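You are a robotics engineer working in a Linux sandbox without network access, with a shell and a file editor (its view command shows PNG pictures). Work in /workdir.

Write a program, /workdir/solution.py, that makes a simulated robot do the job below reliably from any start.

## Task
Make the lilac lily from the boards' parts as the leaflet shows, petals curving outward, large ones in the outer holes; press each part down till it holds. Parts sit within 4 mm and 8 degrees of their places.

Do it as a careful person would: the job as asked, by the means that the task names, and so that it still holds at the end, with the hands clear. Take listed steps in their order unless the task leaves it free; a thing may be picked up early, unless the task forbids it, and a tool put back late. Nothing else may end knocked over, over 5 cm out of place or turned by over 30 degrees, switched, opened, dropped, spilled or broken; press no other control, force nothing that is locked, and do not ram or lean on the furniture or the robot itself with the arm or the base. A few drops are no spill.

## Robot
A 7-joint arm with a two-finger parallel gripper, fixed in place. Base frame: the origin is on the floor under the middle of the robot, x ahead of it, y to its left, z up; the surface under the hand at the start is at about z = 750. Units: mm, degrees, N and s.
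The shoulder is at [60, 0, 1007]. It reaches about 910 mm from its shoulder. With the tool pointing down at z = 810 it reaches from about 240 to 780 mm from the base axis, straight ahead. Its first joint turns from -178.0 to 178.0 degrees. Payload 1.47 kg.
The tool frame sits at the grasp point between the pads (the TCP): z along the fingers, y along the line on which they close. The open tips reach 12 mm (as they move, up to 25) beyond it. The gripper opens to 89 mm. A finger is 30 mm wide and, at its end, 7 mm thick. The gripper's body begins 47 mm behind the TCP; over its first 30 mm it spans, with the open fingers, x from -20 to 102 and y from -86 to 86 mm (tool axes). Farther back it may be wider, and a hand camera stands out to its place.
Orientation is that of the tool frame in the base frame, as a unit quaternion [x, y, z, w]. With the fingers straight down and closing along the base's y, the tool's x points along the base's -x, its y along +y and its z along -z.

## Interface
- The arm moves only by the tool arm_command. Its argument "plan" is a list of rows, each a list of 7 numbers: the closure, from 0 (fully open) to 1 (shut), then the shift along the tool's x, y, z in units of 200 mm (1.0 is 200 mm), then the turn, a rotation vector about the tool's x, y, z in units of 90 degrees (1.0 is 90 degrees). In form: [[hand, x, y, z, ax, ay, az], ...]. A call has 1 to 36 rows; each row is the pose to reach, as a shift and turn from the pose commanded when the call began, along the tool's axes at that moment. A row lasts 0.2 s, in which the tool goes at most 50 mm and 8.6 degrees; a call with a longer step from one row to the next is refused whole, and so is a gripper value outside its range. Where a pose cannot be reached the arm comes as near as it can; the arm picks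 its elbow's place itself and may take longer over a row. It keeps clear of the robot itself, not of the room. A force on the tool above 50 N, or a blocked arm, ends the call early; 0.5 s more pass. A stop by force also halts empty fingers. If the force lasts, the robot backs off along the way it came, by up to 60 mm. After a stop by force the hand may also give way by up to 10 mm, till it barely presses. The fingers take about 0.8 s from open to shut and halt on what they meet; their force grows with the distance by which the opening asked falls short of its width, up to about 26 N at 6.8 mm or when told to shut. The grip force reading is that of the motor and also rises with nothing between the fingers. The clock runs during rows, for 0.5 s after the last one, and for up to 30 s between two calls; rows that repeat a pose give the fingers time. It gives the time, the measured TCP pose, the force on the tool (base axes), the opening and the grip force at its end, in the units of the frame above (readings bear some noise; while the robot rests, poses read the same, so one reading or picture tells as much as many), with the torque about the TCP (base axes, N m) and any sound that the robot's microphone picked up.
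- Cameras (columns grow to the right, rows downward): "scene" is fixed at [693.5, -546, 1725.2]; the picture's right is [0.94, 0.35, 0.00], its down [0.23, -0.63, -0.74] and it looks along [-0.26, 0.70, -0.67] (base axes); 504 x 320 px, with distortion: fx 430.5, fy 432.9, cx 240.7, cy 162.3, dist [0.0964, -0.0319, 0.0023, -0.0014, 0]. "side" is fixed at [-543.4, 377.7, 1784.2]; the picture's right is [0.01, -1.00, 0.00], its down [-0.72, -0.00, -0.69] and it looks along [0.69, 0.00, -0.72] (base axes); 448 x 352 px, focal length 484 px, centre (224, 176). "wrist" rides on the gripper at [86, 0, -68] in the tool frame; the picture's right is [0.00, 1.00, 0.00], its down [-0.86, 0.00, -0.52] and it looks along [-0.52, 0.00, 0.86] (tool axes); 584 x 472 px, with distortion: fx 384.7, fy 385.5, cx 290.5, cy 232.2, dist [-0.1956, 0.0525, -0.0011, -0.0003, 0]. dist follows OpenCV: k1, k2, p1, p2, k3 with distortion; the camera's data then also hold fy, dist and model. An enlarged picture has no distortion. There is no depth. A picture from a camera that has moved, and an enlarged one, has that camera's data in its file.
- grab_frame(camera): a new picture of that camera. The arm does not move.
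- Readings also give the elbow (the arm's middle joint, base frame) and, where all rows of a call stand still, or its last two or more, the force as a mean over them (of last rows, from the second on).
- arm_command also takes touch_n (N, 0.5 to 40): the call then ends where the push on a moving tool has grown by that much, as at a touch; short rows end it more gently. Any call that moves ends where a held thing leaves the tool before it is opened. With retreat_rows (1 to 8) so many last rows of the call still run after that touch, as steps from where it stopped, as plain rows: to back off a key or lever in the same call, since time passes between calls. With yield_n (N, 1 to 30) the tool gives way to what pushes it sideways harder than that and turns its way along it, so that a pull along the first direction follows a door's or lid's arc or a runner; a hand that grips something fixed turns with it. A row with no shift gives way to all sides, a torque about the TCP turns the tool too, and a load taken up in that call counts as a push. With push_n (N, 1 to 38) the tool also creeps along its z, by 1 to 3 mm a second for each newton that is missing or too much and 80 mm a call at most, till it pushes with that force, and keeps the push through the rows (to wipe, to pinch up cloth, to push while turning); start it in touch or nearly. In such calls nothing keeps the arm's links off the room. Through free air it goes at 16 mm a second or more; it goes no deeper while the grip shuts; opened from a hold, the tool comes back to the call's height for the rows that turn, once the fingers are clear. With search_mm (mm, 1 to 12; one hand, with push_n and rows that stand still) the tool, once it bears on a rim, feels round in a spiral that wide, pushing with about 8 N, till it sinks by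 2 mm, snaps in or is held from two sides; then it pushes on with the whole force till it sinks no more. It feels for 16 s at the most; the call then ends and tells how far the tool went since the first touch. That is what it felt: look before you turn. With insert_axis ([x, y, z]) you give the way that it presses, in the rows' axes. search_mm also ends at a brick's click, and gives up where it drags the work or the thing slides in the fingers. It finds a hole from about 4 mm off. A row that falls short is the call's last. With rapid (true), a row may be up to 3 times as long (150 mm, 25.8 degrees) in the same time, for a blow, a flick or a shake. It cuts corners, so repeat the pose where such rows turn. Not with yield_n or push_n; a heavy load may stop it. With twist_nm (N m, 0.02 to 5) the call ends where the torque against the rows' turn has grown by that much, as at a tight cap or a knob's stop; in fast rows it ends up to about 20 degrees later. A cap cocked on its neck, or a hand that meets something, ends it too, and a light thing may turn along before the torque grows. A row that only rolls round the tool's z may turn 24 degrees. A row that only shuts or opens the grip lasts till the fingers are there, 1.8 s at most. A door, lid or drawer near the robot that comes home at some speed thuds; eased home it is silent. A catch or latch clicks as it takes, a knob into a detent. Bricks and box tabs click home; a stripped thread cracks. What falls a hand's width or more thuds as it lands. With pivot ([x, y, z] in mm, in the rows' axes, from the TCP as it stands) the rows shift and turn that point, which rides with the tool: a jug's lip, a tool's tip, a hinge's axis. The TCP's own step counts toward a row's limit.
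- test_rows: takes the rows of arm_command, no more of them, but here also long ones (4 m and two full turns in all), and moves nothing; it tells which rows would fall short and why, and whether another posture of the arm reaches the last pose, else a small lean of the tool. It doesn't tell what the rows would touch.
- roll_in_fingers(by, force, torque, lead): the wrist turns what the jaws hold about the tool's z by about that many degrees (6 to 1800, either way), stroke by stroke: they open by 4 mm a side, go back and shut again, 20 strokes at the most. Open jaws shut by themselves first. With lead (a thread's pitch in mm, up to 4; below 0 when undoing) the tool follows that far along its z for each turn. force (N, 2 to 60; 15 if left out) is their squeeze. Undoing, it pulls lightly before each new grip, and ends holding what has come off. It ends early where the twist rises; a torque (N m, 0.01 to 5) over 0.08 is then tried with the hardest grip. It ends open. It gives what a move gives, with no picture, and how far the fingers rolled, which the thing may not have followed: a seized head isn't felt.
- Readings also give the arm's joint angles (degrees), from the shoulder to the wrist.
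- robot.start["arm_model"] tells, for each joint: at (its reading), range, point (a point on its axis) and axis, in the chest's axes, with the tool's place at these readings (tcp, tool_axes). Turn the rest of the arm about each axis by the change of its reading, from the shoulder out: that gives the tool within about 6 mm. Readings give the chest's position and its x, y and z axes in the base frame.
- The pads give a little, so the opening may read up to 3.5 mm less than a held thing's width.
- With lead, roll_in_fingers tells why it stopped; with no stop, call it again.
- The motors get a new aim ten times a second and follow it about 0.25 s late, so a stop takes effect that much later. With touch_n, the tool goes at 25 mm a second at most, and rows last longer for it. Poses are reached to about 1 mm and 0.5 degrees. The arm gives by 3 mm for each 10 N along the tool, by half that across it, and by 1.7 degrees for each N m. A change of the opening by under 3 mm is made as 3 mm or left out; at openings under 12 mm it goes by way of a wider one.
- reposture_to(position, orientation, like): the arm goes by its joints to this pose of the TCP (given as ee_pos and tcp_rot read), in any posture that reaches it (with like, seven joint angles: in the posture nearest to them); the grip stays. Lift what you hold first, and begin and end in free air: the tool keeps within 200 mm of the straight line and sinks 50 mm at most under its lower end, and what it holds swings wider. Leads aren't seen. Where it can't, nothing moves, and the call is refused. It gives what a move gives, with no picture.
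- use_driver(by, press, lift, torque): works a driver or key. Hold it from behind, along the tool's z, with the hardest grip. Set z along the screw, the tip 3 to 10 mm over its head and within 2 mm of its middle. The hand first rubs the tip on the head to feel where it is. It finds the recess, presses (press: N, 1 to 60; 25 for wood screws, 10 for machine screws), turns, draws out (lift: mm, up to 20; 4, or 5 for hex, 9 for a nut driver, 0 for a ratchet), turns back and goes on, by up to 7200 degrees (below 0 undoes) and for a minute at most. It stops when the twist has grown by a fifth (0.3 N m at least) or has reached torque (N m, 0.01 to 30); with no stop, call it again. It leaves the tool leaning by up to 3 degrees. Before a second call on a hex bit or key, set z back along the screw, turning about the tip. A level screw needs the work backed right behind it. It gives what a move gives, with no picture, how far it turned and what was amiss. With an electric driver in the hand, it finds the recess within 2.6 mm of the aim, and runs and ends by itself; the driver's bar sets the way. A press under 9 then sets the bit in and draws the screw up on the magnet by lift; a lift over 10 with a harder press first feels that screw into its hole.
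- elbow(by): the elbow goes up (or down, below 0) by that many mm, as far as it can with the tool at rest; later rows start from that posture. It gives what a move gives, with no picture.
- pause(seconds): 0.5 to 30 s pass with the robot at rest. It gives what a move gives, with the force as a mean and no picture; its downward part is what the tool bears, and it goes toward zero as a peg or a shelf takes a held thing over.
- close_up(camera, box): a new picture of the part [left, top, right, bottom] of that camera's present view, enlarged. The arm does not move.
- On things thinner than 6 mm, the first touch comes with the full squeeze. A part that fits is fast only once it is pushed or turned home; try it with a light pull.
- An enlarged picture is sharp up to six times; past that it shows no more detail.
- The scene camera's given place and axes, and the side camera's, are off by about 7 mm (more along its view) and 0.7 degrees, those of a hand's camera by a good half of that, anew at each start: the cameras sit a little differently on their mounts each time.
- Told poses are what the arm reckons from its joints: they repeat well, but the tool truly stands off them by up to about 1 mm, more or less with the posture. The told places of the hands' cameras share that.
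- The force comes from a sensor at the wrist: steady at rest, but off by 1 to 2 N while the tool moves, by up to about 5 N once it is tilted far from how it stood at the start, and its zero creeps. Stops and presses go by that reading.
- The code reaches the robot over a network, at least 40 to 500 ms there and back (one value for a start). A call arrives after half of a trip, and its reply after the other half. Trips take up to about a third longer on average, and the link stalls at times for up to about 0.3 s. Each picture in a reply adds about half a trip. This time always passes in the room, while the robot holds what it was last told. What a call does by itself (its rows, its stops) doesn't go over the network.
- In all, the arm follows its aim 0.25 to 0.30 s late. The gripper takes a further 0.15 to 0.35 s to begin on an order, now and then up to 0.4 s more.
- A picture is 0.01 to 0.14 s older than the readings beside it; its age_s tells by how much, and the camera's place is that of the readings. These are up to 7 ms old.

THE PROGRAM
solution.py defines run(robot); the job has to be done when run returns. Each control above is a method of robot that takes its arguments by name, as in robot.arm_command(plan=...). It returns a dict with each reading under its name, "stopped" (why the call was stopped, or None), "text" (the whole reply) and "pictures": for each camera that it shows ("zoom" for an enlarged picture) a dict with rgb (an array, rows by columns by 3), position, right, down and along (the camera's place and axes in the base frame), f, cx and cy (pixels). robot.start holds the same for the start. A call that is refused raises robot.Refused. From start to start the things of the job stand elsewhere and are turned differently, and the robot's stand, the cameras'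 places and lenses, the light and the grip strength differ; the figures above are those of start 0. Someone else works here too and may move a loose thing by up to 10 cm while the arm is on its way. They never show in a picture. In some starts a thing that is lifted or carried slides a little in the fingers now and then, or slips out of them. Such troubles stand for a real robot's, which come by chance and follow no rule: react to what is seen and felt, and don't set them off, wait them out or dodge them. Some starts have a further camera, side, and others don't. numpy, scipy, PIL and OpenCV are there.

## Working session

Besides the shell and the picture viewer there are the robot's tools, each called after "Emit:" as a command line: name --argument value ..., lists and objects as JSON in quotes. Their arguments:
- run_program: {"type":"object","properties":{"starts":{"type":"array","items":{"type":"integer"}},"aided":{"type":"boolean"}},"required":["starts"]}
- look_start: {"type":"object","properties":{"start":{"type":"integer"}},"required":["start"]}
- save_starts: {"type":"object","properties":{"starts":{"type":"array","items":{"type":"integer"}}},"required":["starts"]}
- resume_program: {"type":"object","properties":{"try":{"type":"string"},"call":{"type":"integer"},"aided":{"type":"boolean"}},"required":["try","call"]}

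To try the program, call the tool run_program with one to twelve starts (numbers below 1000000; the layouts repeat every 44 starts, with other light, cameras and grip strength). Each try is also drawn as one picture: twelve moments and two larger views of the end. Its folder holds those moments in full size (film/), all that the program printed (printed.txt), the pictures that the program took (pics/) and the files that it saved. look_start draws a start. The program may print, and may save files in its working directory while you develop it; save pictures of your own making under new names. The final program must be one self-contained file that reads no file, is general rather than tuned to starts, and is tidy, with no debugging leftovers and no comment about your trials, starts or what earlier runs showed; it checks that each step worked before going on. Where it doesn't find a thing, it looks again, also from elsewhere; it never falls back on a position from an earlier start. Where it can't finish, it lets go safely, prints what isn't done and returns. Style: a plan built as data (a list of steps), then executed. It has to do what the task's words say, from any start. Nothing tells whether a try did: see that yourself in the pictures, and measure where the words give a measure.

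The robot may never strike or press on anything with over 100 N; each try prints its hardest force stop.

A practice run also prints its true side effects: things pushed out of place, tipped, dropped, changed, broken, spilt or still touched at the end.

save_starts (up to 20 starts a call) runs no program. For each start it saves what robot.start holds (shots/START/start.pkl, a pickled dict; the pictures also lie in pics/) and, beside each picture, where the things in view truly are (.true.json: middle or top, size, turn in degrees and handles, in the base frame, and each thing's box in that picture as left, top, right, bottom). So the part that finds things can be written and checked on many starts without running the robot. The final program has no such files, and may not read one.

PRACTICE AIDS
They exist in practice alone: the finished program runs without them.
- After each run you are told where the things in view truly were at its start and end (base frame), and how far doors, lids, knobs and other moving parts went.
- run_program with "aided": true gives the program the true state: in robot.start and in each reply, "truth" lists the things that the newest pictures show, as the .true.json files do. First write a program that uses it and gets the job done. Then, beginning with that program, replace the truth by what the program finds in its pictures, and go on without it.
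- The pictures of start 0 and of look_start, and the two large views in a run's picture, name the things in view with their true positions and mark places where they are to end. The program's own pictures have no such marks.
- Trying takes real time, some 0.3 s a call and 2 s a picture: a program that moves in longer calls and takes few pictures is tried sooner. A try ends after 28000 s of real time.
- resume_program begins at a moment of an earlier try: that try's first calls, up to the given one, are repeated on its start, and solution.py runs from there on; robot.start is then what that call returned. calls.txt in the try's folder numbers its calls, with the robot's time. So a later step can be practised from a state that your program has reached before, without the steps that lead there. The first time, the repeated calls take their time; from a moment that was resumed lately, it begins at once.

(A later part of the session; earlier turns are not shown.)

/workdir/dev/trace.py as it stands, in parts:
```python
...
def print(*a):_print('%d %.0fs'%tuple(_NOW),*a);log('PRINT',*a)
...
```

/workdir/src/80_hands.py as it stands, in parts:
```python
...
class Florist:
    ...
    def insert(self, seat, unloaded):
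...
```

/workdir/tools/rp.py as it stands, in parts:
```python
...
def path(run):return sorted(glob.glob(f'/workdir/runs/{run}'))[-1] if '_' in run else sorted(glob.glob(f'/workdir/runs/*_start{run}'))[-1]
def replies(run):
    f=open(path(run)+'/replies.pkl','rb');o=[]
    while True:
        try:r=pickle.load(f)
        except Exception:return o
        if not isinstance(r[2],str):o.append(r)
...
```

```bash
cd /workdir; sed -n '/< take_stock/,$p' runs/018_start0/log.txt | grep -v 'no grip' | cut -c1-190 | head -130
```

```text
  18   31.3 < take_stock [-0.2 -3.6 -3.7  0.5 -0.1  0.3]
      petal board@[186.8 521.7 750.2] err[-0.2  0.7  0.2] tilt 0/0 yaw -42/-42
      stem board@[572.2 201.6 749.9] err[ 0.2  0.6 -0.1] tilt 0/0 yaw -52/-52
      holder@[391.5 353.6 750. ] err[-0.5  0.6 -0. ] tilt 0/0 yaw 3/10
      stem@[546.9 290.1 757.7] err[-0.2  0.1 -0.4] tilt 2/2 yaw -52/-52
      calyx@[445.2 171.4 750.7] err[0.8 0.  0.6] tilt 2/0 yaw 171/51
      leaf pair@[661.8 179.1 758.8] err[ 0.6 -0.   0.9] tilt 1/0 yaw -79/-79
      stamen bunch@[583.8 121.4 761. ] err[-0.  -0.6  2. ] tilt 0/0 yaw -51/-52
      large petal@[104.8 587.9 768.2] err[0.6 0.7 1.6] tilt 60/60 yaw -64/-64
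      large petal@[255.4 534.8 762.6] err[0.4 0.4 2.4] tilt 66/65 yaw -118/-118
      small petal@[156.2 612.1 764.6] err[-0.4  0.5  3.8] tilt 80/78 yaw -112/-110
      small petal@[130.  433.1 752.9] err[-0.3  0.3  1.3] tilt 78/78 yaw -141/-142
      small petal@[147.6 434.4 754.8] err[-0.1 -0.1  0.8] tilt 80/79 yaw 53/50
      large petal@[125.1 538.4 762.1] err[0.1 0.6 1.9] tilt 71/70 yaw 65/66 cpu 10.6
  18   31.3 < choose_pick stem@[546.9 290.1 757.7] err[-0.2  0.1 -0.4] tilt 2/2 yaw -52/-52 cost 7/0 up [  1.9   2.4 100. ] hold [ -0.   -0.  134.5] z [   0.    0. -100.] w 5.8 open 20 tilt 
  19   45.7   . swing [  32.4   16.7   -1.    96.8   -0.8   65.1 -126.5] dq 218 dt 14.4 off 2 
  20   45.7     fit pick_up 0.75 [-0.2 -0.5  0.1  0.1 -0.3 -0.4] sc 1.00 stem@[547.  289.6 757.8] err[-0.4 -0.4 -0.2] tilt 2/2 yaw -52/-52
  21   47.6   . rows 1 {} [540.5 290.4 962.1] F [-0.3 -0.1 -0.2] w 19.70 0.10   
  22   49.3   . rows 1 {} [541.1 289.2 932.8] F [-0.1  0.2  0.1] w 19.70 0.10   
  23   52.1   . rows 11 {'touch_n': 5} [542.5 289.9 892. ] F [0. 0. 0.] w 19.70 0.00   
  24   54.3   . rows 1 {} [542.7 290.  892.5] F [-0.2  0.2  2. ] w 6.00 25.30   
  25   56.1   . rows 6 {} [542.  289.6 952.2] F [-0.1  0.3 -0.2] w 5.50 24.60   
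  26   56.1     fit check_hold 0.69 [-4.8  0.7 -5.4  0.2 -0.3 -5.6] sc 0.96 stem@[541.7 290.3 812.3] err[-4.9  1.2 10.3] tilt 2/1 yaw -58/-58
  26   56.1     fit check_hold 0.58 [  5.2  -3.3  -1.7  -3.7 -10.   -0.7] sc 0.92 stem@[524.1 297.7 819.3] err[-11.7   4.   16.7] tilt 8/1 yaw -53/-58
  26   56.1     fit check_hold 0.46 [-0.6 -2.  -2.5 -2.3 -2.   1.3] sc 0.97 stem@[586.5 269.4 825. ] err[15.9 -8.4 16.8] tilt 24/1 yaw -53/-58
  26   56.1     fit check_hold 0.41 [-2.   0.2 -5.1  6.1 13.9 -1.9] sc 0.97 stem@[452.6 327.8 860.2] err[-36.8  14.7  24.7] tilt 59/1 yaw -72/-58
  26   56.1     fit check_hold 0.36 [-0.9  0.5 -2.2  1.8  0.  -0.2] sc 0.99 stem@[624.1 258.5 853.2] err[ 32.9 -13.   30. ] tilt 46/1 yaw -63/-58
  26   56.1 < check_hold [ 5.3 -1.5  5.3 -0.3 -0.3  5.6] 
  27   57.4   . swing [  39.1    3.7    7.4  112.9   -0.2   63.6 -111.8] dq 15 dt 1.3 off 8 
  27   57.4 > line_up holder [ 0.  0. 20.] final=True
  28   58.2   . rows 1 {} [397.5 353.6 949.1] F [-0.4 -0.1  0.7] w 5.50 24.70   
  29   58.2     fit check_hold 0.90 [ 0.5 -0.1 -4.6 -0.5 -1.3 -0.1] sc 0.95 stem@[393.7 353.1 804.7] err[-3.7  0.9  5.7] tilt 1/1 yaw -57/-58
  29   58.2 < check_hold [ 6.3 -1.4  9.9 -0.4 -1.7  5.7] 
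  29   58.2     fit line_up 0.94 [-0.3 -0.4 -0.  -0.  -0.   0. ] sc 1.00 holder@[391.2 353.2 750. ] err[-0.8  0.2 -0. ] tilt 0/0 yaw 3/10
  30   59.1   . rows 1 {} [398.1 352.4 954.3] F [-0.1  0.1 -0.3] w 5.50 24.80   
  31   59.1     fit check_hold 0.90 [ 1.2 -0.5 -1.9  0.2  0.7  2.2] sc 0.96 stem@[392.2 352.7 808.1] err[-2.2  0.7  4.1] tilt 1/2 yaw -55/-58
  31   59.1 < check_hold [ 4.1 -1.4 11.8 -0.2 -0.9  3.5] 
  31   59.1     fit line_up 0.94 [-0.1  0.  -0.  -0.  -0.   0. ] sc 1.00 holder@[391.2 353.2 750. ] err[-0.8  0.2 -0. ] tilt 0/0 yaw 3/10
  32   60.0   . rows 1 {} [395.6 352.5 950.4] F [ 0.1  0.1 -0.1] w 5.50 24.90   
  33   62.3   . rows 8 {'touch_n': 3} [395.9 351.8 939.3] F [-0.1  0.1 -0.1] w 5.50 25.10   
  33   62.3 < lower True h 23.0 
  34   64.5   . rows 8 {'touch_n': 5} [395.7 352.5 921.5] F [-0.5  0.1  0.8] w 5.50 25.30  stopped in row 8: the force on the tool changed by as much a 
  34   64.5 < lower False h 5.2 
  35   66.3   . rows 6 {'push_n': 21.7} [396.8 353.8 916.8] F [-3.2 -2.7 18. ] w 6.00 24.90 snap  
  36   67.1   . rows 1 {} [395.1 352.5 916.6] F [-1.1  2.3  0.5] w 5.50 24.60   
  37   68.7   . rows 1 {} [395.5 352.1 917.3] F [0.1 0.2 0. ] w 13.90 0.20   
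  38   69.9   . rows 3 {} [396.7 351.6 956.9] F [-0.2  0.3 -0.3] w 13.90 0.00   
  39   71.7   . rows 1 {} [396.8 352.  957.2] F [-0.1  0.2 -0.1] w 88.80 0.10   
  41   75.1   . swing [ 42.5   9.6   3.4 104.8  -0.2  66.4  16. ] dq 126 dt 3.4 off 0 
  42   75.1     fit inspect 0.73 [-0.1 -0.2 -0.   0.  -0.   0.5] sc 1.00 holder@[391.1 353.  750. ] err[-0.9  0.  -0. ] tilt 0/0 yaw 3/10
  42   75.1     fit inspect 0.74 [ 0.2 -0.4 -1.6  0.  -0.5 -1.1] sc 1.00 stem@[391.3 353.2 768.7] err[-1.2 -0.1 -1.3] tilt 1/0 yaw -59/-59
  42   75.1 < inspect [-0.1  0.3 -1.3  0.5 -0.  -1.8] 
  42   75.1 < carry_out ======== stem True 
  42   75.1 < choose_pick leaf pair@[661.8 179.1 758.8] err[ 1.6 -0.   0.9] tilt 1/0 yaw -79/-78 cost 12/0 up [ -0.4   1.8 100. ] hold [-0.   0.  29.8] z [   0.    0. -100.] w 14.0 open 29 t
  43   77.8   . swing [15.2 35.4  1.6 86.  -0.6 57.5 95.7] dq 80 dt 2.7 off 1 
  44   77.8     fit pick_up 0.92 [-0.6  0.3 -0.6  0.1  1.2  0.5] sc 1.00 leaf pair@[660.9 179.4 758.2] err[1.  0.3 0.3] tilt 1/0 yaw -78/-78
  45   79.7   . rows 1 {} [660.5 177.8 858.3] F [0.  0.2 0. ] w 28.80 0.10   
  46   80.7   . rows 2 {} [660.4 178.9 827.7] F [-0.1  0.1  0.2] w 28.80 0.10   
  47   83.3   . rows 10 {'touch_n': 5} [661.  179.8 787.9] F [-0.1  0.2  0. ] w 28.80 0.00   
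  48   84.5   . rows 1 {} [661.2 178.8 787.8] F [-0.2  0.   0. ] w 12.50 0.90   
  49   86.5   . rows 7 {} [661.  179.  848.3] F [-0.1  0.1 -0.3] w 12.00 1.30   
  50   87.5   . rows 1 {} [660.9 179.  848.2] F [ 0.1  0.3 -0.4] w 22.10 0.20   
  51   88.8   . rows 3 {} [661.5 179.  878.5] F [-0.3  0.1 -0.4] w 22.10 0.10   
  51   88.8 > look_again (array([661., 179., 770.]), 300)
  52   89.8   . swing [ 9.3 28.1  0.8 80.6  0.4 71.2 99.7] dq 8 dt 1.0 off 1 
  53   91.4   . rows 1 {} [660.8 107.2 957.7] F [ 0.   0.2 -0.3] w 88.30 0.00   
  55   96.8   . swing [  20.7   21.2    1.4   90.9   -1.3   67.3 -127.2] dq 228 dt 5.4 off 2 
  57   99.4   . swing [ 23.2  50.7  -5.4  43.5   3.5  86.5 -40.5] dq 87 dt 2.6 off 2 
  58   99.4 < look_again calyx@[445.2 171.4 750.7] err[0.8 0.  0.6] tilt 2/0 yaw 171/51
      leaf pair@[661.  179.6 757.6] err[ 0.8 -0.4 -0.2] tilt 1/0 yaw -78/-78 
  58   99.4 PRINT leaf pair: it is not in the fingers
  59  100.7   . rows 1 {} [696.4 240.5 973.1] F [-0.1 -0.2  0.1] w 88.30 0.10   
  59  100.7 < choose_pick leaf pair@[661.  179.6 757.6] err[ 0.8 -0.4 -0.2] tilt 1/0 yaw -78/-78 cost 12/0 up [ -0.2   1.2 100. ] hold [-0.   0.  29.8] z [   0.    0. -100.] w 14.0 open 29 t
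  60  102.5   . swing [ 15.2  35.8   1.8  85.4  -1.2  58.3 -84.7] dq 47 dt 1.8 off 3 
  61  102.5     fit pick_up 0.94 [-0.6 -0.2  0.  -0.8  0.5 -0.2] sc 1.00 leaf pair@[660.2 179.3 757.7] err[ 0.2 -0.6 -0.2] tilt 1/0 yaw -78/-78
  62  104.5   . rows 1 {} [659.8 179.  857.5] F [-0.1  0.3  0.1] w 28.30 0.00   
  63  105.6   . rows 2 {} [660.  180.4 826.5] F [ 0.1  0.1 -0.1] w 28.30 0.10   
  64  108.2   . rows 10 {'touch_n': 5} [659.7 179.4 787.7] F [0.  0.1 0.1] w 28.30 0.00   
  65  109.5   . rows 1 {} [660.2 179.5 788.2] F [-0.1  0.   0.1] w 12.00 1.70   
  66  110.7   . rows 1 {} [660.2 179.5 788.2] F [-0.2  0.4  0. ] w 9.60 4.80   
  67  112.5   . rows 6 {} [660.2 179.6 848.3] F [-0.1  0.  -0.3] w 9.60 4.30   
  68  112.5     fit check_hold 0.70 [-0.9 -0.   0.2  0.7  0.4  0.1] sc 0.67 leaf pair@[659.2 179.5 818.7] err[-0.7 -0.5  0.9] tilt 0/0 yaw -78/-78
  68  112.5 < check_hold [-0.  -0.8 -0.2  0.2  0.7 -0.1] 
  69  114.3   . swing [ 47.2   3.1  -0.1 113.8  -0.9  63.3 -43.7] dq 41 dt 1.8 off 5 
  69  114.3 > line_up stem [ 0.  0. 75.] final=True
  70  115.1   . rows 1 {} [392.1 352.6 948.5] F [-0.1  0.4  0.2] w 9.60 4.20   
  71  115.1     fit check_hold 0.72 [ 0.2  1.   1.4  0.9 -0.7 -0.1] sc 0.65 leaf pair@[391.4 353.7 920.3] err[-0.7  1.5  1.5] tilt 1/1 yaw -89/-89
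  71  115.1 < check_hold [ 0.7 -0.8 -1.6 -0.5  1.7 -0. ] 
  71  115.1     fit line_up 0.70 [ 0.4  0.9 -0.  -0.  -0.   0. ] sc 1.00 stem@[391.7 354.1 768.7] err[-0.8  0.8 -1.3] tilt 1/0 yaw -59/-59
  72  116.1   . rows 1 {} [392.2 353.1 940. ] F [-0.2 -0.1  0.2] w 9.60 4.50   
  73  117.6   . rows 7 {'touch_n': 3} [392.2 353.5 937.4] F [-0.6 -0.2  0.9] w 9.60 4.10  stopped in row 5: the force on the tool changed by as much a 
  73  117.6 < lower False h 65.6 
  74  127.9   . rows 6 {'push_n': 6.2, 'search_mm': 4} [392.9 352.2 932.9] F [-3.1  1.9  0.6] w 9.60 4.40  stopped in row 6: the held thing left the tool; the commande 
  75  128.7   . rows 1 {} [393.8 352.  951.2] F [ 0.   0.  -0.1] w 9.60 4.50   
  75  128.7 PRINT leaf pair: it did not find the hole
  76  129.5   . rows 1 {} [393.9 351.7 966.3] F [-0.3 -0.2 -0.5] w 9.60 5.10   
  77  130.4   . swing [ 46.2   4.5   1.  112.1  -1.   65.  -43.6] dq 3 dt 0.9 off 4 
  77  130.4 > line_up stem [ 0.  0. 75.] final=True
  78  131.2   . rows 1 {} [391.7 352.3 946.4] F [-0.2  0.1  0.1] w 9.60 5.00   
  79  131.2     fit check_hold 0.79 [-0.1 -0.2  5.4 -3.3 -0.3 -2.5] sc 0.66 leaf pair@[390.8 351.9 923.7] err[-0.3  0.6  1.8] tilt 3/4 yaw -91/-93
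  79  131.2 < check_hold [ 1.1 -1.1 -7.  -0.8 -1.5  2.6] 
  79  131.2     fit line_up 0.67 [ 0.1 -0.1  0.  -0.  -0.   0. ] sc 1.00 stem@[391.8 354.  768.7] err[-0.7  0.7 -1.3] tilt 1/0 yaw -59/-59
  80  132.3   . rows 1 {} [392.3 352.6 941.4] F [-0.3  0.1  0. ] w 9.60 4.40   
  81  132.3     fit check_hold 0.74 [ 0.3  0.   0.1  0.1 -0.2 -1. ] sc 0.66 leaf pair@[391.7 353.6 918.8] err[-0.4  0.5  2. ] tilt 1/1 yaw -89/-90
  81  132.3 < check_hold [ 1.1 -0.9 -7.2 -1.1 -1.5  3.5] 
  81  132.3     fit line_up 0.72 [ 0.1  0.2 -0.  -0.   0.   0. ] sc 1.00 stem@[391.9 354.2 768.7] err[-0.6  0.9 -1.3] tilt 1/0 yaw -59/-59
  82  133.2   . rows 1 {} [392.1 353.6 935.6] F [0.  0.2 0. ] w 9.60 4.40   
  83  134.7   . rows 8 {'touch_n': 3} [392.4 353.7 932.3] F [-0.8 -0.5  0.4] w 9.60 4.20  stopped in row 5: the force on the tool changed by as much a 
  83  134.7 < lower False h 66.0 
  84  146.2   . rows 6 {'push_n': 6.0, 'search_mm': 4} [391.8 354.4 923. ] F [0.7 0.6 0.4] w 10.80 6.20  stopped in row 6: it sank and bears again, or is held from t 
  85  147.3   . rows 19 {'touch_n': 5} [392.  354.7 922.8] F [0.  0.1 0.7] w 10.80 6.40  stopped in row 3: the force on the tool changed by as much a 
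  85  147.3 < lower False h 56.5 
  86  148.9   . rows 1 {} [391.8 354.4 922.9] F [ 0.6  0.6 -2.3] w 10.80 6.60   
  87  151.1   . rows 1 {} [392.  354.6 923.4] F [-0.2  0.3  0.1] w 22.10 0.10   
  88  152.3   . rows 3 {} [392.3 353.6 963.7] F [-0.1  0.1 -0.1] w 22.10 0.00   
  89  153.9   . rows 1 {} [392.3 353.7 962.9] F [ 0.   0.1 -0.1] w 88.30 0.00   
  91  156.7   . swing [44.4  6.3 -0.5 96.6  0.6 77.5 43.7] dq 93 dt 2.8 off 3 
  92  156.7     fit inspect 0.58 [-0.1 -0.4 -0.  -0.   0.  -0.9] sc 1.00 stem@[391.8 353.8 768.6] err[-0.8  0.5 -1.4] tilt 1/0 yaw -60/-59
  92  156.7     fit inspect 0.09 [  0.1  -1.8 -17.5 -18.5   2.4  -0.2] sc 1.00 leaf pair@[390.4 348.6 883.6] err[-1.1 -0.5 38.2] tilt 19/0 yaw -88/-88
  92  156.7 < inspect [  4.8  -0.8  40.   -2.6 -18.5   0.8] 
  93  157.7   . rows 1 {} [ 425.3  355.  1058.4] F [0. 0. 0.] w 88.30 0.00   
  94  158.6   . rows 1 {} [ 425.4  355.1 1073.3] F [ 0.   0.  -0.2] w 88.30 0.10   
  95  159.5   . rows 1 {} [ 425.2  354.9 1088.4] F [ 0.   0.1 -0.2] w 88.30 0.10   
  96  160.4   . rows 1 {} [ 425.   355.1 1103.4] F [ 0.   0.1 -0.3] w 88.30 0.00   
  97  161.2   . rows 1 {} [ 425.4  355.1 1118.3] F [ 0.2  0.1 -0.1] w 88.30 0.20   
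  98  162.1   . rows 1 {} [ 425.2  354.9 1133.3] F [ 0.  -0.1 -0.2] w 88.30 0.20   
  99  163.0   . rows 1 {} [ 425.   355.1 1147.6] F [-0.1  0.4  0. ] w 88.30 0.10   
 100  163.9   . rows 1 {} [ 425.5  355.3 1164.2] F [-0.1  0.4 -0.2] w 88.30 0.00   
 101  164.8   . rows 1 {} [ 425.4  355.1 1178.3] F [0.1 0.  0. ] w 88.30 0.00   
 102  165.7   . rows 1 {} [ 425.3  355.1 1193.1] F [-0.3  0.  -0.4] w 88.30 0.10   
```

```bash
cd /workdir && sed -n '/== stem True/,$p' runs/018_start10/log.txt | grep -v 'no grip' | cut -c1-215 | sed 's/stopped in row/STOP/; s/the force on the tool changed.*/touch/' | awk '$1<164' | grep -v 'rows 1 {}' | cut -c1-4,12-
```

```text
  41 < carry_out ======== stem True 
  41 < choose_pick leaf pair@[ 387.6 -430.2  750. ] err[1.4 1.1 0.2] tilt 1/0 yaw -168/-168 cost 18/4 up [ -0.7   2.4 100. ] hold [-5.9  0.  32. ] z [ 25.9   0.  -96.6] w 14.0 open 29 tilt 15 
  42   . swing [-44.4  22.6  -0.9  94.7 -13.3  70.2 -51.9] dq 36 dt 3.2 off 1 
  43   . swing [-44.3  27.3  -1.6  99.6 -14.1  60.7 -49.9] dq 10 dt 2.0 off 1 
  44     fit pick_up 0.90 [-0.3  0.5 -0.1  1.3  0.5 -0.2] sc 1.00 leaf pair@[ 387.2 -429.4  749.9] err[1.1 1.6 0.1] tilt 0/0 yaw -168/-168
  46   . rows 2 {} [ 402.7 -426.1  820.6] F [0.  0.2 0.4] w 28.50 0.10   
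  47   . rows 10 {'touch_n': 5} [ 392.3 -427.9  782.1] F [0.3 0.2 0.4] w 28.50 0.00   
  49   . rows 6 {} [ 392.7 -428.   842. ] F [0.3 0.3 0. ] w 12.50 1.40   
  50     fit check_hold 0.61 [-1.3  0.4 -1.3 -0.3  0.1  0.1] sc 0.88 leaf pair@[ 385.6 -429.   808.7] err[-0.4  0.1 -1.2] tilt 0/0 yaw -168/-168
  50     fit check_hold 0.20 [-0.1  2.  -4.2 -2.5 -2.5 -3. ] sc 0.93 leaf pair@[ 394.6 -426.7  806.3] err[ 3.9  2.2 -4.4] tilt 22/0 yaw -169/-168
  50     fit check_hold 0.55 [ -2.5  -0.4  -1.9   4.7 -14.    1.3] sc 0.92 leaf pair@[ 381.4 -430.   809.4] err[-3.5 -1.  -0.5] tilt 5/0 yaw -167/-168
  50     fit check_hold 0.20 [-6.8  1.1  4.1 -1.3 -7.9 -2.9] sc 0.89 leaf pair@[ 396.6 -425.8  819.6] err[1. 2. 5.] tilt 53/0 yaw -167/-168
  50     fit check_hold 0.48 [ -4.7   0.3   1.    3.3 -27.4   1.6] sc 0.98 leaf pair@[ 375.1 -431.4  815.2] err[-7.5 -0.9  4.8] tilt 18/0 yaw -168/-168
  50 < check_hold [-0.8 -0.8  1.6 -0.3 -0.2 -0. ] 
  51   . swing [  -3.7   -9.9    3.7  131.6   -9.7   45.8 -145.4] dq 94 dt 3.5 off 1 
  51 > line_up stem [ 0.  0. 75.] final=True
  53     fit check_hold 0.65 [ 0.8  0.6  1.6  0.2  0.1 -0.3] sc 0.87 leaf pair@[529.9 -25.2 919.6] err[ 0.9 -0.3 -0.3] tilt 0/0 yaw -29/-29
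  53     fit check_hold 0.59 [-1.8  2.2 -0.5 -5.5 -9.  -0.2] sc 0.82 leaf pair@[522.9 -21.4 916.7] err[-4.3  2.7 -3.3] tilt 9/0 yaw -29/-29
  53     fit check_hold 0.68 [-0.7  1.4 -0.4  9.2 17.8  0. ] sc 0.87 leaf pair@[530.2 -25.5 919.3] err[ 1.2 -0.5 -0.6] tilt 0/0 yaw -29/-29
  53     fit check_hold 0.27 [  0.9  -1.1   1.8  16.8   1.8 -11.1] sc 0.87 leaf pair@[516.6 -14.6 925.8] err[-5.8  2.6  0.4] tilt 57/0 yaw -22/-29
  53     fit check_hold 0.53 [ 1.   0.4  4.2 14.5 27.4 -0.4] sc 0.92 leaf pair@[536.5 -29.  927.4] err[ 4.9 -2.6  7.2] tilt 14/0 yaw -29/-29
  53 < check_hold [-1.8  0.3  0.5  0.2 -0.2  0.1] 
  53     fit line_up 0.79 [-0.3 -0.4 -0.1 -0.   0.  -0. ] sc 1.00 stem@[528.6 -26.5 768.8] err[ 0.1  0.7 -1.2] tilt 0/0 yaw -73/-66
  55   . rows 8 {'touch_n': 3} [520.7 -23.1 934. ] F [ 0.5 -0.7 -0.4] w 12.50 0.60   
  55 < lower True h 58.2 
  56   . rows 20 {'touch_n': 5} [520.7 -23.4 876.6] F [ 0.4 -0.5  1.4] w 12.50 0.70   
  56 < lower True h 0.8 
  59   . rows 5 {} [504.4 -14.5 944.3] F [ 0.3 -0.2 -0.3] w 22.10 0.00   
  62   . swing [-16.1  -4.    8.3 118.    1.6  65.6 111.7] dq 257 dt 6.6 off 7 
  63     fit inspect 0.71 [-0.   0.  -0.   0.   0.   2.8] sc 1.00 stem@[528.6 -26.4 768.8] err[ 0.1  0.7 -1.2] tilt 0/0 yaw -71/-66
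  63     fit inspect 0.90 [ 0.6  0.7  1.1  2.3 -0.8 -1.2] sc 1.00 leaf pair@[528.4 -25.5 845.7] err[1.2 1.  0.9] tilt 2/0 yaw -29/-30
  63 < inspect [-0.   0.9  1.9  2.3  0.4 -3.7] 
  63 < carry_out ======== leaf pair True 
  63 < choose_pick calyx@[ 369.3 -127.2  756.3] err[ 0.7 -0.9 -0.2] tilt 49/49 yaw -61/174 cost 19/0 up [ 71.7 -23.3  65.7] hold [ 3.4 -0.9 41.3] z [-25.    6.7 -96.6] w 45.9 open 60 tilt 34 
  64   . swing [  4.8 -13.4   3.7 156.7 -44.4  51.1 126.1] dq 46 dt 2.6 off 0 
  65     fit pick_up 0.88 [ 0.7  0.8  0.3 -0.3 -1.2 -0.3] sc 1.00 calyx@[ 370.2 -126.5  756.8] err[ 1.4 -0.1  0.2] tilt 49/49 yaw -62/174
  68   . rows 10 {'touch_n': 5} [369.8 -98.  786.3] F [ 0.7 -0.3 -0.4] w 59.50 0.10   
  70   . rows 6 {} [368.4 -96.8 846.6] F [ 0.8 -0.2 -0.5] w 46.10 27.70   
  71     fit check_hold 0.59 [ 1.4  0.3  0.2 -0.6  3.6  1.3] sc 1.06 calyx@[ 370.7 -125.5  817.2] err[ 1.4 -0.   0.5] tilt 50/48 yaw -58/174
  71     fit check_hold 0.58 [ 1.4  1.5 -1.4 19.3  3.3  0.1] sc 1.06 calyx@[ 370.8 -125.5  817.2] err[1.5 0.  0.5] tilt 50/48 yaw -60/174
  71     fit check_hold 0.60 [  1.6  -1.2   0.9 -20.3   1.9   1.5] sc 1.06 calyx@[ 370.8 -125.4  816.8] err[1.4 0.  0.2] tilt 49/48 yaw -59/174
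  71     fit check_hold 0.43 [ 1.5 -1.2 -0.6  0.7 -4.1 -2. ] sc 1.05 calyx@[ 371.2 -134.4  837.5] err[ 1.7 -4.5  7.3] tilt 94/48 yaw 18/174
  71     fit check_hold 0.32 [ 1.  -2.5  8.  -1.7  0.3  0.6] sc 0.97 calyx@[ 369.1 -108.4  815.1] err[0.5 4.5 5. ] tilt 6/48 yaw -70/174
  71 < check_hold [-0.4 -2.1 -0.  -2.1  0.2 -2.5] 
  72   . swing [  2.5 -26.3   0.5 154.6 -40.5  59.2 112. ] dq 12 dt 1.9 off 0 
  73   . swing [ -1.7 -11.4  -2.5 132.6   4.   43.7 160.4] dq 48 dt 2.3 off 2 
  73 > line_up stem [  0.   0. 126.] final=True
  75     fit check_hold 0.64 [-2.1  1.3  1.2 -0.1  0.2 -1.3] sc 0.98 calyx@[525.4 -25.5 920.2] err[-1.4 -0.4  1.2] tilt 0/1 yaw -151/90
  75     fit check_hold 0.53 [ -0.5   1.6   1.3   3.7 -18.8  -0.2] sc 1.02 calyx@[525.  -25.7 920.4] err[-1.7 -0.5  1.4] tilt 1/1 yaw -150/90
  75     fit check_hold 0.66 [-2.3  1.1 -0.4 -4.5 18.2 -1.8] sc 0.99 calyx@[527.6 -25.1 919.3] err[ 0.2 -0.1  0.2] tilt 1/1 yaw -151/90
  75     fit check_hold 0.54 [-2.1  1.3 -2.7  1.6  9.5  2.2] sc 1.08 calyx@[502.5 -30.2 927.4] err[-9.4 -2.   0.6] tilt 54/1 yaw -134/90
  75     fit check_hold 0.47 [ 7.3  2.9 -8.9 -7.4 29.2 -3.5] sc 1.14 calyx@[544.5 -21.9 913. ] err[12.7  2.3 -6.6] tilt 15/1 yaw -151/90
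  75 < check_hold [ 0.2 -0.4 -0.3 -1.6 -1.  -1.3] 
  75     fit line_up 0.73 [ 0.  -0.3 -0.   0.   0.   0. ] sc 1.00 stem@[528.6 -26.7 768.8] err[ 0.1  0.4 -1.2] tilt 0/0 yaw -71/-66
  77   . rows 8 {'touch_n': 3} [523.9 -26.9 942.8] F [ 0.3 -0.2  0.3] w 46.10 27.30   
  77 < lower True h 7.0 
  78   . rows 3 {'touch_n': 5} [524.4 -27.1 939. ] F [-0.1 -0.1  0.8] w 46.10 28.30  STOP 3: touch
  78 < lower False h 3.2 
  79   . rows 6 {'push_n': 26.2} [526.4 -27.3 937.4] F [-8.7  0.7 25.2] w 46.10 27.60 snap  
  82   . rows 3 {} [514.8 -28.5 974.8] F [0.  0.1 0.3] w 54.10 0.10   
  85   . swing [  0.   -1.4  -7.9 104.9   0.8  76.6  81.8] dq 76 dt 3.0 off 5 
  86     fit inspect 0.81 [-0.3 -0.1 -0.   0.  -0.   0.9] sc 1.00 stem@[528.2 -26.8 768.8] err[-0.3  0.3 -1.2] tilt 0/0 yaw -70/-66
  86     fit inspect 0.93 [ 1.  -0.1 -0.2 -0.8  1.1  0.3] sc 1.00 calyx@[528.5 -26.9 896.5] err[0.8 0.3 0.5] tilt 1/0 yaw -149/90
  86 < inspect [-0.9  0.8  1.8  0.1 -1.  -0.9] 
  86 < carry_out ======== calyx True 
  86 < choose_pick large petal@[361.6 222.5 760. ] err[1.5 0.7 0.9] tilt 41/41 yaw 10/10 cost 39/9 up [ 34.2 -56.4  75.2] hold [-0.  19.3 83. ] z [  0.   50.  -86.6] w 37.3 open 51 tilt 21 
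  87   . swing [ 51.3 -14.1   5.9 151.1 -30.2  38.2 161.9] dq 80 dt 3.7 off 3 
  88     fit pick_up 0.89 [ 0.6 -0.3 -0.5  0.7  0.5  0.4] sc 1.00 large petal@[362.4 222.6 758.8] err[2.  0.6 0.4] tilt 40/41 yaw 10/10
  90   . rows 2 {} [319.6 284.5 848.3] F [ 0.2 -0.4  0.2] w 50.90 0.00   
  91   . rows 10 {'touch_n': 5} [333.3 283.1 812.1] F [ 0.3 -0.4  0.1] w 50.90 0.00   
  93   . rows 6 {} [332.5 283.3 872.2] F [ 0.6 -0.4  0. ] w 4.50 26.00 thud  
  94     fit check_hold 0.50 [ -0.9   0.9 -11.9 -21.1  48.6  -6.1] sc 0.54 large petal@[345.1 215.8 821.9] err[ 7.   0.1 -5.7] tilt 58/58 yaw 9/2
  94     fit check_hold 0.51 [  0.3   4.8  -2.5   8.1  37.1 -10.7] sc 0.51 large petal@[344.  216.4 830.3] err[9.7 0.9 7.3] tilt 48/58 yaw 6/2
  94     fit check_hold 0.35 [-1.7 -4.2 -4.9 -3.  17.5 18.4] sc 0.54 large petal@[362.3 242.6 793.2] err[11.3 12.  -4.3] tilt 14/58 yaw 29/2
  94     fit check_hold 0.28 [  0.4   2.6   0.3   6.1  28.6 -15.2] sc 0.54 large petal@[337.1 208.4 865.8] err[  8.8 -10.   20.9] tilt 72/58 yaw -5/2
  94     fit check_hold 0.23 [-0.8 -3.5 -2.7 -9.6 -2.5 12.1] sc 0.55 large petal@[372.1 267.4 792.3] err[14.  26.3 -1.1] tilt 24/58 yaw 27/2
  94 < check_hold [ -4.3 -16.8   5.  -37.2   9.1  -3.5] 
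  95   . swing [  8.1 -24.8   0.2 151.3  55.6   2.2  87. ] dq 85 dt 3.4 off 1 
  95 > line_up calyx [-14.3  -8.3  20.5] final=True
  97     fit check_hold 0.53 [ 0.8  1.  -4.   3.9 15.1  6.9] sc 0.52 large petal@[526.3  -9.8 943.4] err[-0.3 -8.2  3.5] tilt 16/24 yaw -23/-11
  97     fit check_hold 0.51 [ 0.2  1.3 -2.4 10.4  7.7  9.5] sc 0.50 large petal@[512.8 -16.  951. ] err[ -7.7 -12.9   4.9] tilt 23/24 yaw -30/-11
  97     fit check_hold 0.53 [-1.1 -3.8 -6.2  3.3 11.2  3.3] sc 0.51 large petal@[546.4   0.5 935.1] err[ 5.9 -6.   5.3] tilt 15/24 yaw -17/-11
  97     fit check_hold 0.50 [ 4.3 -3.8 -7.   4.4  2.5 -2.1] sc 0.50 large petal@[494.3 -24.2 967.6] err[-12.6 -25.3   2.5] tilt 41/24 yaw -56/-11
  97     fit check_hold 0.26 [ 1.6 -2.5  0.5  4.9  6.  -2.2] sc 0.51 large petal@[576.4  22.7 948.6] err[15.5  3.3 21.7] tilt 39/24 yaw -18/-11
  97 < check_hold [ -4.3 -20.2  15.6 -53.6  14.3  -1.7] 
  97     fit line_up 0.83 [ 0.1 -0.1  0.   0.   0.  -0. ] sc 1.00 calyx@[528.7 -27.  896.6] err[1.  0.2 0.5] tilt 1/0 yaw -149/90
  98   . rows 3 {} [ 525.7   16.2 1017.6] F [ 0.9 -1.2  0.4] w 4.50 25.90   
  99     fit check_hold 0.65 [ 2.8  0.6 -0.4  2.8  4.2  3.3] sc 0.53 large petal@[537.6 -10.  943.5] err[-0.5 -6.2  3.1] tilt 5/11 yaw -26/-17
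  99     fit check_hold 0.61 [ 7.4  1.  -0.9  7.9 -0.3  7. ] sc 0.48 large petal@[523.5 -12.2 946.2] err[ -4.4 -10.1   0.8] tilt 15/11 yaw -35/-17
  99     fit check_hold 0.65 [ 2.7 -2.5 -3.9  1.   8.3 -0.8] sc 0.55 large petal@[555.4  -4.9 940.4] err[ 6.  -3.   4.4] tilt 10/11 yaw -18/-17
  99     fit check_hold 0.48 [  0.4   2.4   0.6   7.6 -10.6  19.8] sc 0.50 large petal@[500.6 -19.3 956.3] err[-22.7 -13.1   2.6] tilt 23/11 yaw -39/-17
  99     fit check_hold 0.44 [ -1.2  -7.5  -6.4  -5.4  21.2 -15.3] sc 0.51 large petal@[560.4  -2.  944. ] err[ 6.6 -1.   8.8] tilt 14/11 yaw -18/-17
  99 < check_hold [ -4.7 -22.1  20.9 -59.7  14.   -0.8] 
  99     fit line_up 0.76 [ 0.1 -0.1  0.   0.   0.  -0.1] sc 1.00 calyx@[528.8 -27.1 896.6] err[1.1 0.1 0.6] tilt 1/0 yaw -149/90
 101     fit check_hold 0.67 [ 1.   1.2  0.6  1.8 -0.3  3.4] sc 0.54 large petal@[539.9 -10.6 944.6] err[-0.2 -5.4  4. ] tilt 2/9 yaw -26/-21
 101     fit check_hold 0.63 [ 6.3  1.8  1.1  5.9 -5.8  8.2] sc 0.48 large petal@[526.8 -11.6 945.2] err[-3.3 -9.1  1.6] tilt 10/9 yaw -34/-21
 101     fit check_hold 0.70 [ 0.2 -3.6 -4.   0.8  6.4 -4.4] sc 0.55 large petal@[553.3  -7.8 942.4] err[ 5.2 -3.9  4.7] tilt 10/9 yaw -21/-21
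 101 < check_hold [ -3.7 -22.9  22.9 -60.6   1.5  -5.6] 
 101     fit line_up 0.78 [ 0.1  0.   0.1 -0.   0.  -0. ] sc 1.00 calyx@[528.9 -27.1 896.7] err[1.2 0.1 0.7] tilt 1/0 yaw -149/90
 101 PRINT large petal: it could not be lined up
 103   . swing [ 24.5 -11.5   5.3 151.4  72.2 -40.8  86. ] dq 52 dt 2.1 off 1 
 103 > line_up calyx [-14.3  -8.3  20.5] final=True
 105     fit check_hold 0.69 [-0.7 -0.1  0.   0.6  3.2 -2.2] sc 0.54 large petal@[533.  -12.2 944.4] err[ 4.9 -3.6  4.2] tilt 3/8 yaw -32/-29
 105     fit check_hold 0.62 [ 8.5  1.   0.2  4.4 -0.9  0.2] sc 0.48 large petal@[521.6 -11.2 946. ] err[ 4.7 -7.5  1.4] tilt 14/8 yaw -44/-29
 105     fit check_hold 0.62 [ -5.5  -5.4  -4.3  -2.9  14.7 -14.1] sc 0.55 large petal@[537.2 -12.3 944. ] err[ 6.4 -2.8  4.4] tilt 1/8 yaw -29/-29
 105     fit check_hold 0.50 [  8.5   3.3   1.9   6.2 -11.7  14.4] sc 0.49 large petal@[503.4 -11.9 952.7] err[-8.6 -8.3  3.1] tilt 21/8 yaw -48/-29
 105     fit check_hold 0.18 [-0.1 -0.6  0.2  0.2  3.9 -1.3] sc 0.54 large petal@[580.9  10.6 956.6] err[16.1 14.4 19.8] tilt 28/8 yaw -2/-29
 105 < check_hold [ -3.9 -23.4  23.8 -62.    4.4  -3. ] 
 105     fit line_up 0.85 [-0.   0.2 -0.  -0.  -0.   0. ] sc 1.00 calyx@[528.9 -26.9 896.7] err[1.2 0.3 0.7] tilt 1/0 yaw -149/90
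 107   . rows 9 {'touch_n': 3} [520.3  22.7 999.8] F [ 1.  -1.2  0.2] w 4.50 26.40   
 107 < lower True h 9.8 
 108   . rows 4 {'touch_n': 5} [520.5  23.1 997.7] F [ 0.8 -1.1  0.9] w 4.50 26.60  STOP 4: touch
 108 < lower False h 7.7 
 109   . rows 6 {'push_n': 16.2} [520.9  24.3 994.9] F [-0.6 -0.2 15.4] w 4.80 25.90   
 110   . rows 6 {'push_n': 24.2} [521.4  25.6 991.8] F [ 0.4 -0.1 21.8] w 6.10 27.30   
 113   . rows 2 {} [ 492.6   28.8 1004.3] F [ 0.6 -1.   0.3] w 44.80 0.10   
 116   . swing [ 25.1 -19.6   7.8 156.5  72.5 -42.   85. ] dq 20 dt 2.2 off 1 
 117   . swing [  5.9 -11.8   9.6 127.9  37.4  20.8 116. ] dq 63 dt 2.2 off 1 
 118   . swing [ -7.2  -4.    5.4  99.5   1.   83.6 148.2] dq 63 dt 2.3 off 5 
 119     fit inspect 0.88 [-0.3  0.4 -0.   0.  -0.   0.7] sc 1.00 calyx@[528.6 -26.6 896.7] err[0.8 0.6 0.7] tilt 1/0 yaw -149/90
 119     fit inspect 0.03 [ 7.6 -5.1  4.5  6.6 -1.2  0.1] sc 1.00 large petal@[547.3 -12.5 925. ] err[11.  -4.6  9.3] tilt 6/0 yaw -29/-28
 119 < inspect [ 9.5  4.5  8.1  5.5  1.9 -0.3] 
 119 < choose_pick large petal@[547.3 -12.5 925. ] err[11.  -4.6  9.3] tilt 6/0 yaw -29/-28 cost 10/0 up [-3.4  9.7 99.5] hold [ 0.  32.  79.1] z [ -0.  -25.9 -96.6] w 37.3 open 51 tilt 10 
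 120   . swing [  6.   12.6  -1.   82.5  -6.6  92.  123.6] dq 24 dt 2.4 off 1 
 121     fit pick_up 0.00 [-0. -0.  0. -0.  0.  0.] sc 1.00 large petal@[547.3 -12.5 925. ] err[11.  -4.6  9.3] tilt 6/0 yaw -29/-28
 121 > look_again (array([557.8,   3. , 977.9]),)
 122   . swing [-3.1  6.1 -3.2 82.5  1.3 91.4 83.8] dq 40 dt 2.3 off 1 
 124   . swing [   0.5   -3.8    3.1   94.2   -0.3   88.9 -146.3] dq 230 dt 6.0 off 7 
 126   . swing [ -0.1  17.    4.4  67.8  -1.9  96.1 -26.1] dq 120 dt 3.8 off 1 
 127     fit find_parts 0.05 [-1.3  7.8 -2.7 10.4  0.5 -4.2] sc 1.00 large petal@[544.8   6.  920.5] err[10.3  4.9  8.2] tilt 16/0 yaw -32/-28
 127 < look_again large petal@[526.6 405.7 753.2] err[0.9 1.8 0.6] tilt 70/71 yaw 138/139
 127 PRINT large petal: it was not where it had been seen
 128 < choose_pick large petal@[526.6 405.7 753.2] err[0.9 1.8 0.6] tilt 70/71 yaw 138/139 cost 53/19 up [-90.4 -26.4  33.5] hold [-13.  15.  55.] z [ 70.7 -38.6 -59.2] w 13.7 open 36 tilt 39 
 129   . swing [ 24.9  17.2   4.8 103.2  16.3  39.3 -22.2] dq 60 dt 2.7 off 3 
 130   . swing [ 55.8  15.8  -1.7 142.9  35.8 -19.6 -18.9] dq 59 dt 2.2 off 1 
 131     fit pick_up 0.93 [-0.4 -0.3 -0.4 -0.6 -0.5 -0.1] sc 1.00 large petal@[526.3 405.3 752.9] err[0.5 1.4 0.4] tilt 71/71 yaw 138/139
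 133   . rows 2 {} [453.3 377.6 813.2] F [ 0.1 -0.3  0.8] w 35.50 0.00   
 134   . rows 11 {'touch_n': 5} [475.1 391.6 783. ] F [0.5 0.1 0.9] w 35.50 0.10   
 137   . rows 6 {} [474.5 391.  842.6] F [ 0.  -0.4  0.8] w 7.20 3.90   
 138     fit check_hold 0.75 [-2.5  3.  -2.6 -6.8  6.6 -2.5] sc 0.71 large petal@[525.2 401.3 811.6] err[-1.7  2.6 -1.7] tilt 76/76 yaw -164/-155
 138 < check_hold [-0.7 -4.2  4.2 -3.3 -9.2  0.6] 
 139   . swing [-18.4 -22.2  -8.5 126.4  50.2  70.3  27.1] dq 85 dt 4.1 off 1 
 140   . swing [-16.6 -17.1  -9.2 138.7  57.4  59.5  12.2] dq 15 dt 1.4 off 2 
 140 > line_up calyx [14.3 -8.3 20.5] final=True
 142     fit check_hold 0.75 [ 1.   2.4  0.5 -1.2  1.6  0. ] sc 0.69 large petal@[512.  -25.2 945.4] err[3.1 3.9 2.7] tilt 2/1 yaw 91/94
 142 < check_hold [-2.3 -5.7  5.9 -5.1 -8.5  1.1] 
 142     fit line_up 0.79 [ 0.3 -0.   0.1  0.  -0.  -0.1] sc 1.00 calyx@[528.8 -26.6 896.7] err[1.1 0.6 0.7] tilt 1/0 yaw -149/90
 144   . rows 8 {'touch_n': 3} [492.  -46.2 984.4] F [ 0.1 -0.4  2.2] w 7.70 4.70  STOP 8: touch
 144 < lower False h 13.3 
 145   . rows 6 {'push_n': 7.2, 'search_mm': 4} [491.1 -46.7 969.4] F [-0.4  0.3  3.2] w 7.70 4.60  STOP 6: it sank and bears again, or is held from t 
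 146   . rows 1 {'touch_n': 5} [490.6 -46.6 970.2] F [-0.1 -0.1  1.3] w 7.70 4.80   
 146 < lower True h -0.9 
 147   . rows 6 {'push_n': 17.2} [491.8 -49.4 964.9] F [-2.5 -1.  13.9] w 8.00 6.00   
 148   . rows 6 {'push_n': 25.2} [494.4 -49.6 957.1] F [ 0.  -0.5 21.3] w 8.00 6.60   
 151   . rows 5 {} [455.8 -90.9 999.2] F [ 0.1 -0.3  1.2] w 21.60 0.10   
 154   . swing [-12.8  -5.    4.6 102.9   1.2  82.7  51.5] dq 54 dt 2.5 off 5 
 155     fit inspect 0.73 [-0.1  0.2  0.   0.  -0.   2.7] sc 1.00 calyx@[528.7 -26.4 896.7] err[0.9 0.8 0.7] tilt 1/0 yaw -146/90
 155     fit inspect 0.07 [ 4.5  7.9  4.5 -5.6  5.7 -6.9] sc 1.00 large petal@[511.8 -27.9 907.8] err[10.2  6.6 -5.1] tilt 8/7 yaw 85/91
 155 < inspect [-0.5  0.7 -9.6  5.9  5.1 -9.5] 
 155 < choose_pick large petal@[511.8 -27.9 907.8] err[10.2  6.6 -5.1] tilt 8/7 yaw 85/91 cost 9/0 up [-9.6  9.5 99.1] hold [-0.  28.7 79.5] z [   0.    0. -100.] w 37.3 open 51 tilt 8 
 156   . swing [ 12.5  -2.9 -11.1 104.   -5.3  84.9   7.4] dq 44 dt 2.7 off 7 
 157     fit pick_up 0.01 [ 0.  -0.  -0.  -0.1 -0.1 -0.1] sc 1.00 large petal@[511.9 -28.1 907.8] err[10.2  6.6 -5.1] tilt 8/7 yaw 85/91
 157 > look_again (array([493.7, -21.2, 960.5]),)
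 158   . swing [-13.8   3.1  11.6  88.9  -0.5  89.1  -2.3] dq 27 dt 2.1 off 1 
 160   . swing [   3.4  -13.1    0.2  106.6   -0.8   86.1 -116.5] dq 114 dt 3.8 off 2 
 162   . swing [-15.1 -12.4   4.8 105.9   2.   86.  109.2] dq 226 dt 6.0 off 3 
 163     fit find_parts 0.04 [-5.8 -4.8 10.5  1.1 -6.4 10. ] sc 1.00 large petal@[512.6 -28.9 920.6] err[5.9 0.3 4.4] tilt 5/7 yaw 94/91
 163 < look_again large petal@[376.3 184.3 760.9] err[11.7  5.3  0.3] tilt 70/71 yaw -44/-44
 163 PRINT large petal: it was not where it had been seen
```

```bash
cd /workdir && python - <<'E'
import sys;sys.path.insert(0,'tools')
from rp import *
R=replies('018_start0')
for i in (19,34,74,84):print(i,R[i][2]['text'][:700],'\n')
E
```

```text
19 time_s: 45.7
ee_pos: [540.4, 290.5, 961.9]
tcp_rot: [0.188, 0.982, 0.002, 0.015]
ft_force: [-0.1, 0.0, -0.1]
wrist_torque: [-0.01, -0.01, 0.0]
gripper_width: 88.8
gripper_force: 0.0
joint angles: [32.4, 16.7, -1.0, 96.8, -0.8, 65.1, -126.5]
elbow: [174.0, 71.1, 1273.2]
chest position: [0.1, 0.1, 1007.0]
chest axes: [[1.0, 0.0, 0.0], [0.0, 1.0, 0.0], [0.0, 0.0, 1.0]] 

34 time_s: 64.5
ee_pos: [395.7, 352.5, 921.5]
tcp_rot: [0.209, 0.978, 0.002, -0.009]
ft_force: [-0.5, 0.1, 0.8]
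wrist_torque: [0.0, -0.04, 0.02]
gripper_width: 5.5
gripper_force: 25.3
joint angles: [38.6, 6.3, 7.6, 117.2, 0.2, 57.0, -109.8]
elbow: [121.1, 57.9, 1292.8]
joints allow a turn about the tool's z of: [280.0, -60.0]
chest position: [0.1, 0.1, 1007.0]
chest axes: [[1.0, 0.0, 0.0], [0.0, 1.0, 0.0], [0.0, 0.0, 1.0]]
stopped in row 8: the force on the tool changed by as much as was asked; the commanded pose now lies on the row's line, as far along as the tool got 

74 time_s: 127.9
ee_pos: [392.9, 352.2, 932.9]
tcp_rot: [0.699, 0.715, -0.011, 0.001]
ft_force: [-3.1, 1.9, 0.6]
mean force: [-1.26, 0.02, 5.95]
wrist_torque: [0.02, 0.08, 0.0]
gripper_width: 9.6
gripper_force: 4.4
joint angles: [46.1, 5.7, 0.6, 115.7, -0.3, 59.9, -44.5]
elbow: [116.0, 59.0, 1293.0]
joints allow a turn about the tool's z of: [220.0, -130.0]
the tool went since the first touch: [0.4, -1.9, -4.5]
chest position: [-0.0, 0.1, 1007.0]
chest axes: [[1.0, 0.0, 0.0001], [0.0, 1.0, 0.0], [-0.0001, 0.0, 1.0]]
stopped in row 6: the held thing left the tool; the commanded pose is now the measured one 

84 time_s: 146.2
ee_pos: [391.8, 354.4, 923.0]
tcp_rot: [0.677, 0.736, 0.003, -0.015]
ft_force: [0.7, 0.6, 0.4]
mean force: [-1.21, 0.88, 5.46]
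wrist_torque: [0.01, -0.04, 0.0]
gripper_width: 10.8
gripper_force: 6.2
joint angles: [44.5, 5.3, 1.8, 118.2, 1.9, 56.1, -49.5]
elbow: [116.1, 57.0, 1293.9]
joints allow a turn about the tool's z of: [220.0, -120.0]
the tool went since the first touch: [-1.1, 0.3, -9.2]
chest position: [0.1, 0.1, 1007.0]
chest axes: [[1.0, 0.0, 0.0], [0.0, 1.0, 0.0], [0.0, 0.0, 1.0]]
stopped in row 6: it sank and bears again, or is held from two sides; the commanded pose is now the measured one 
```

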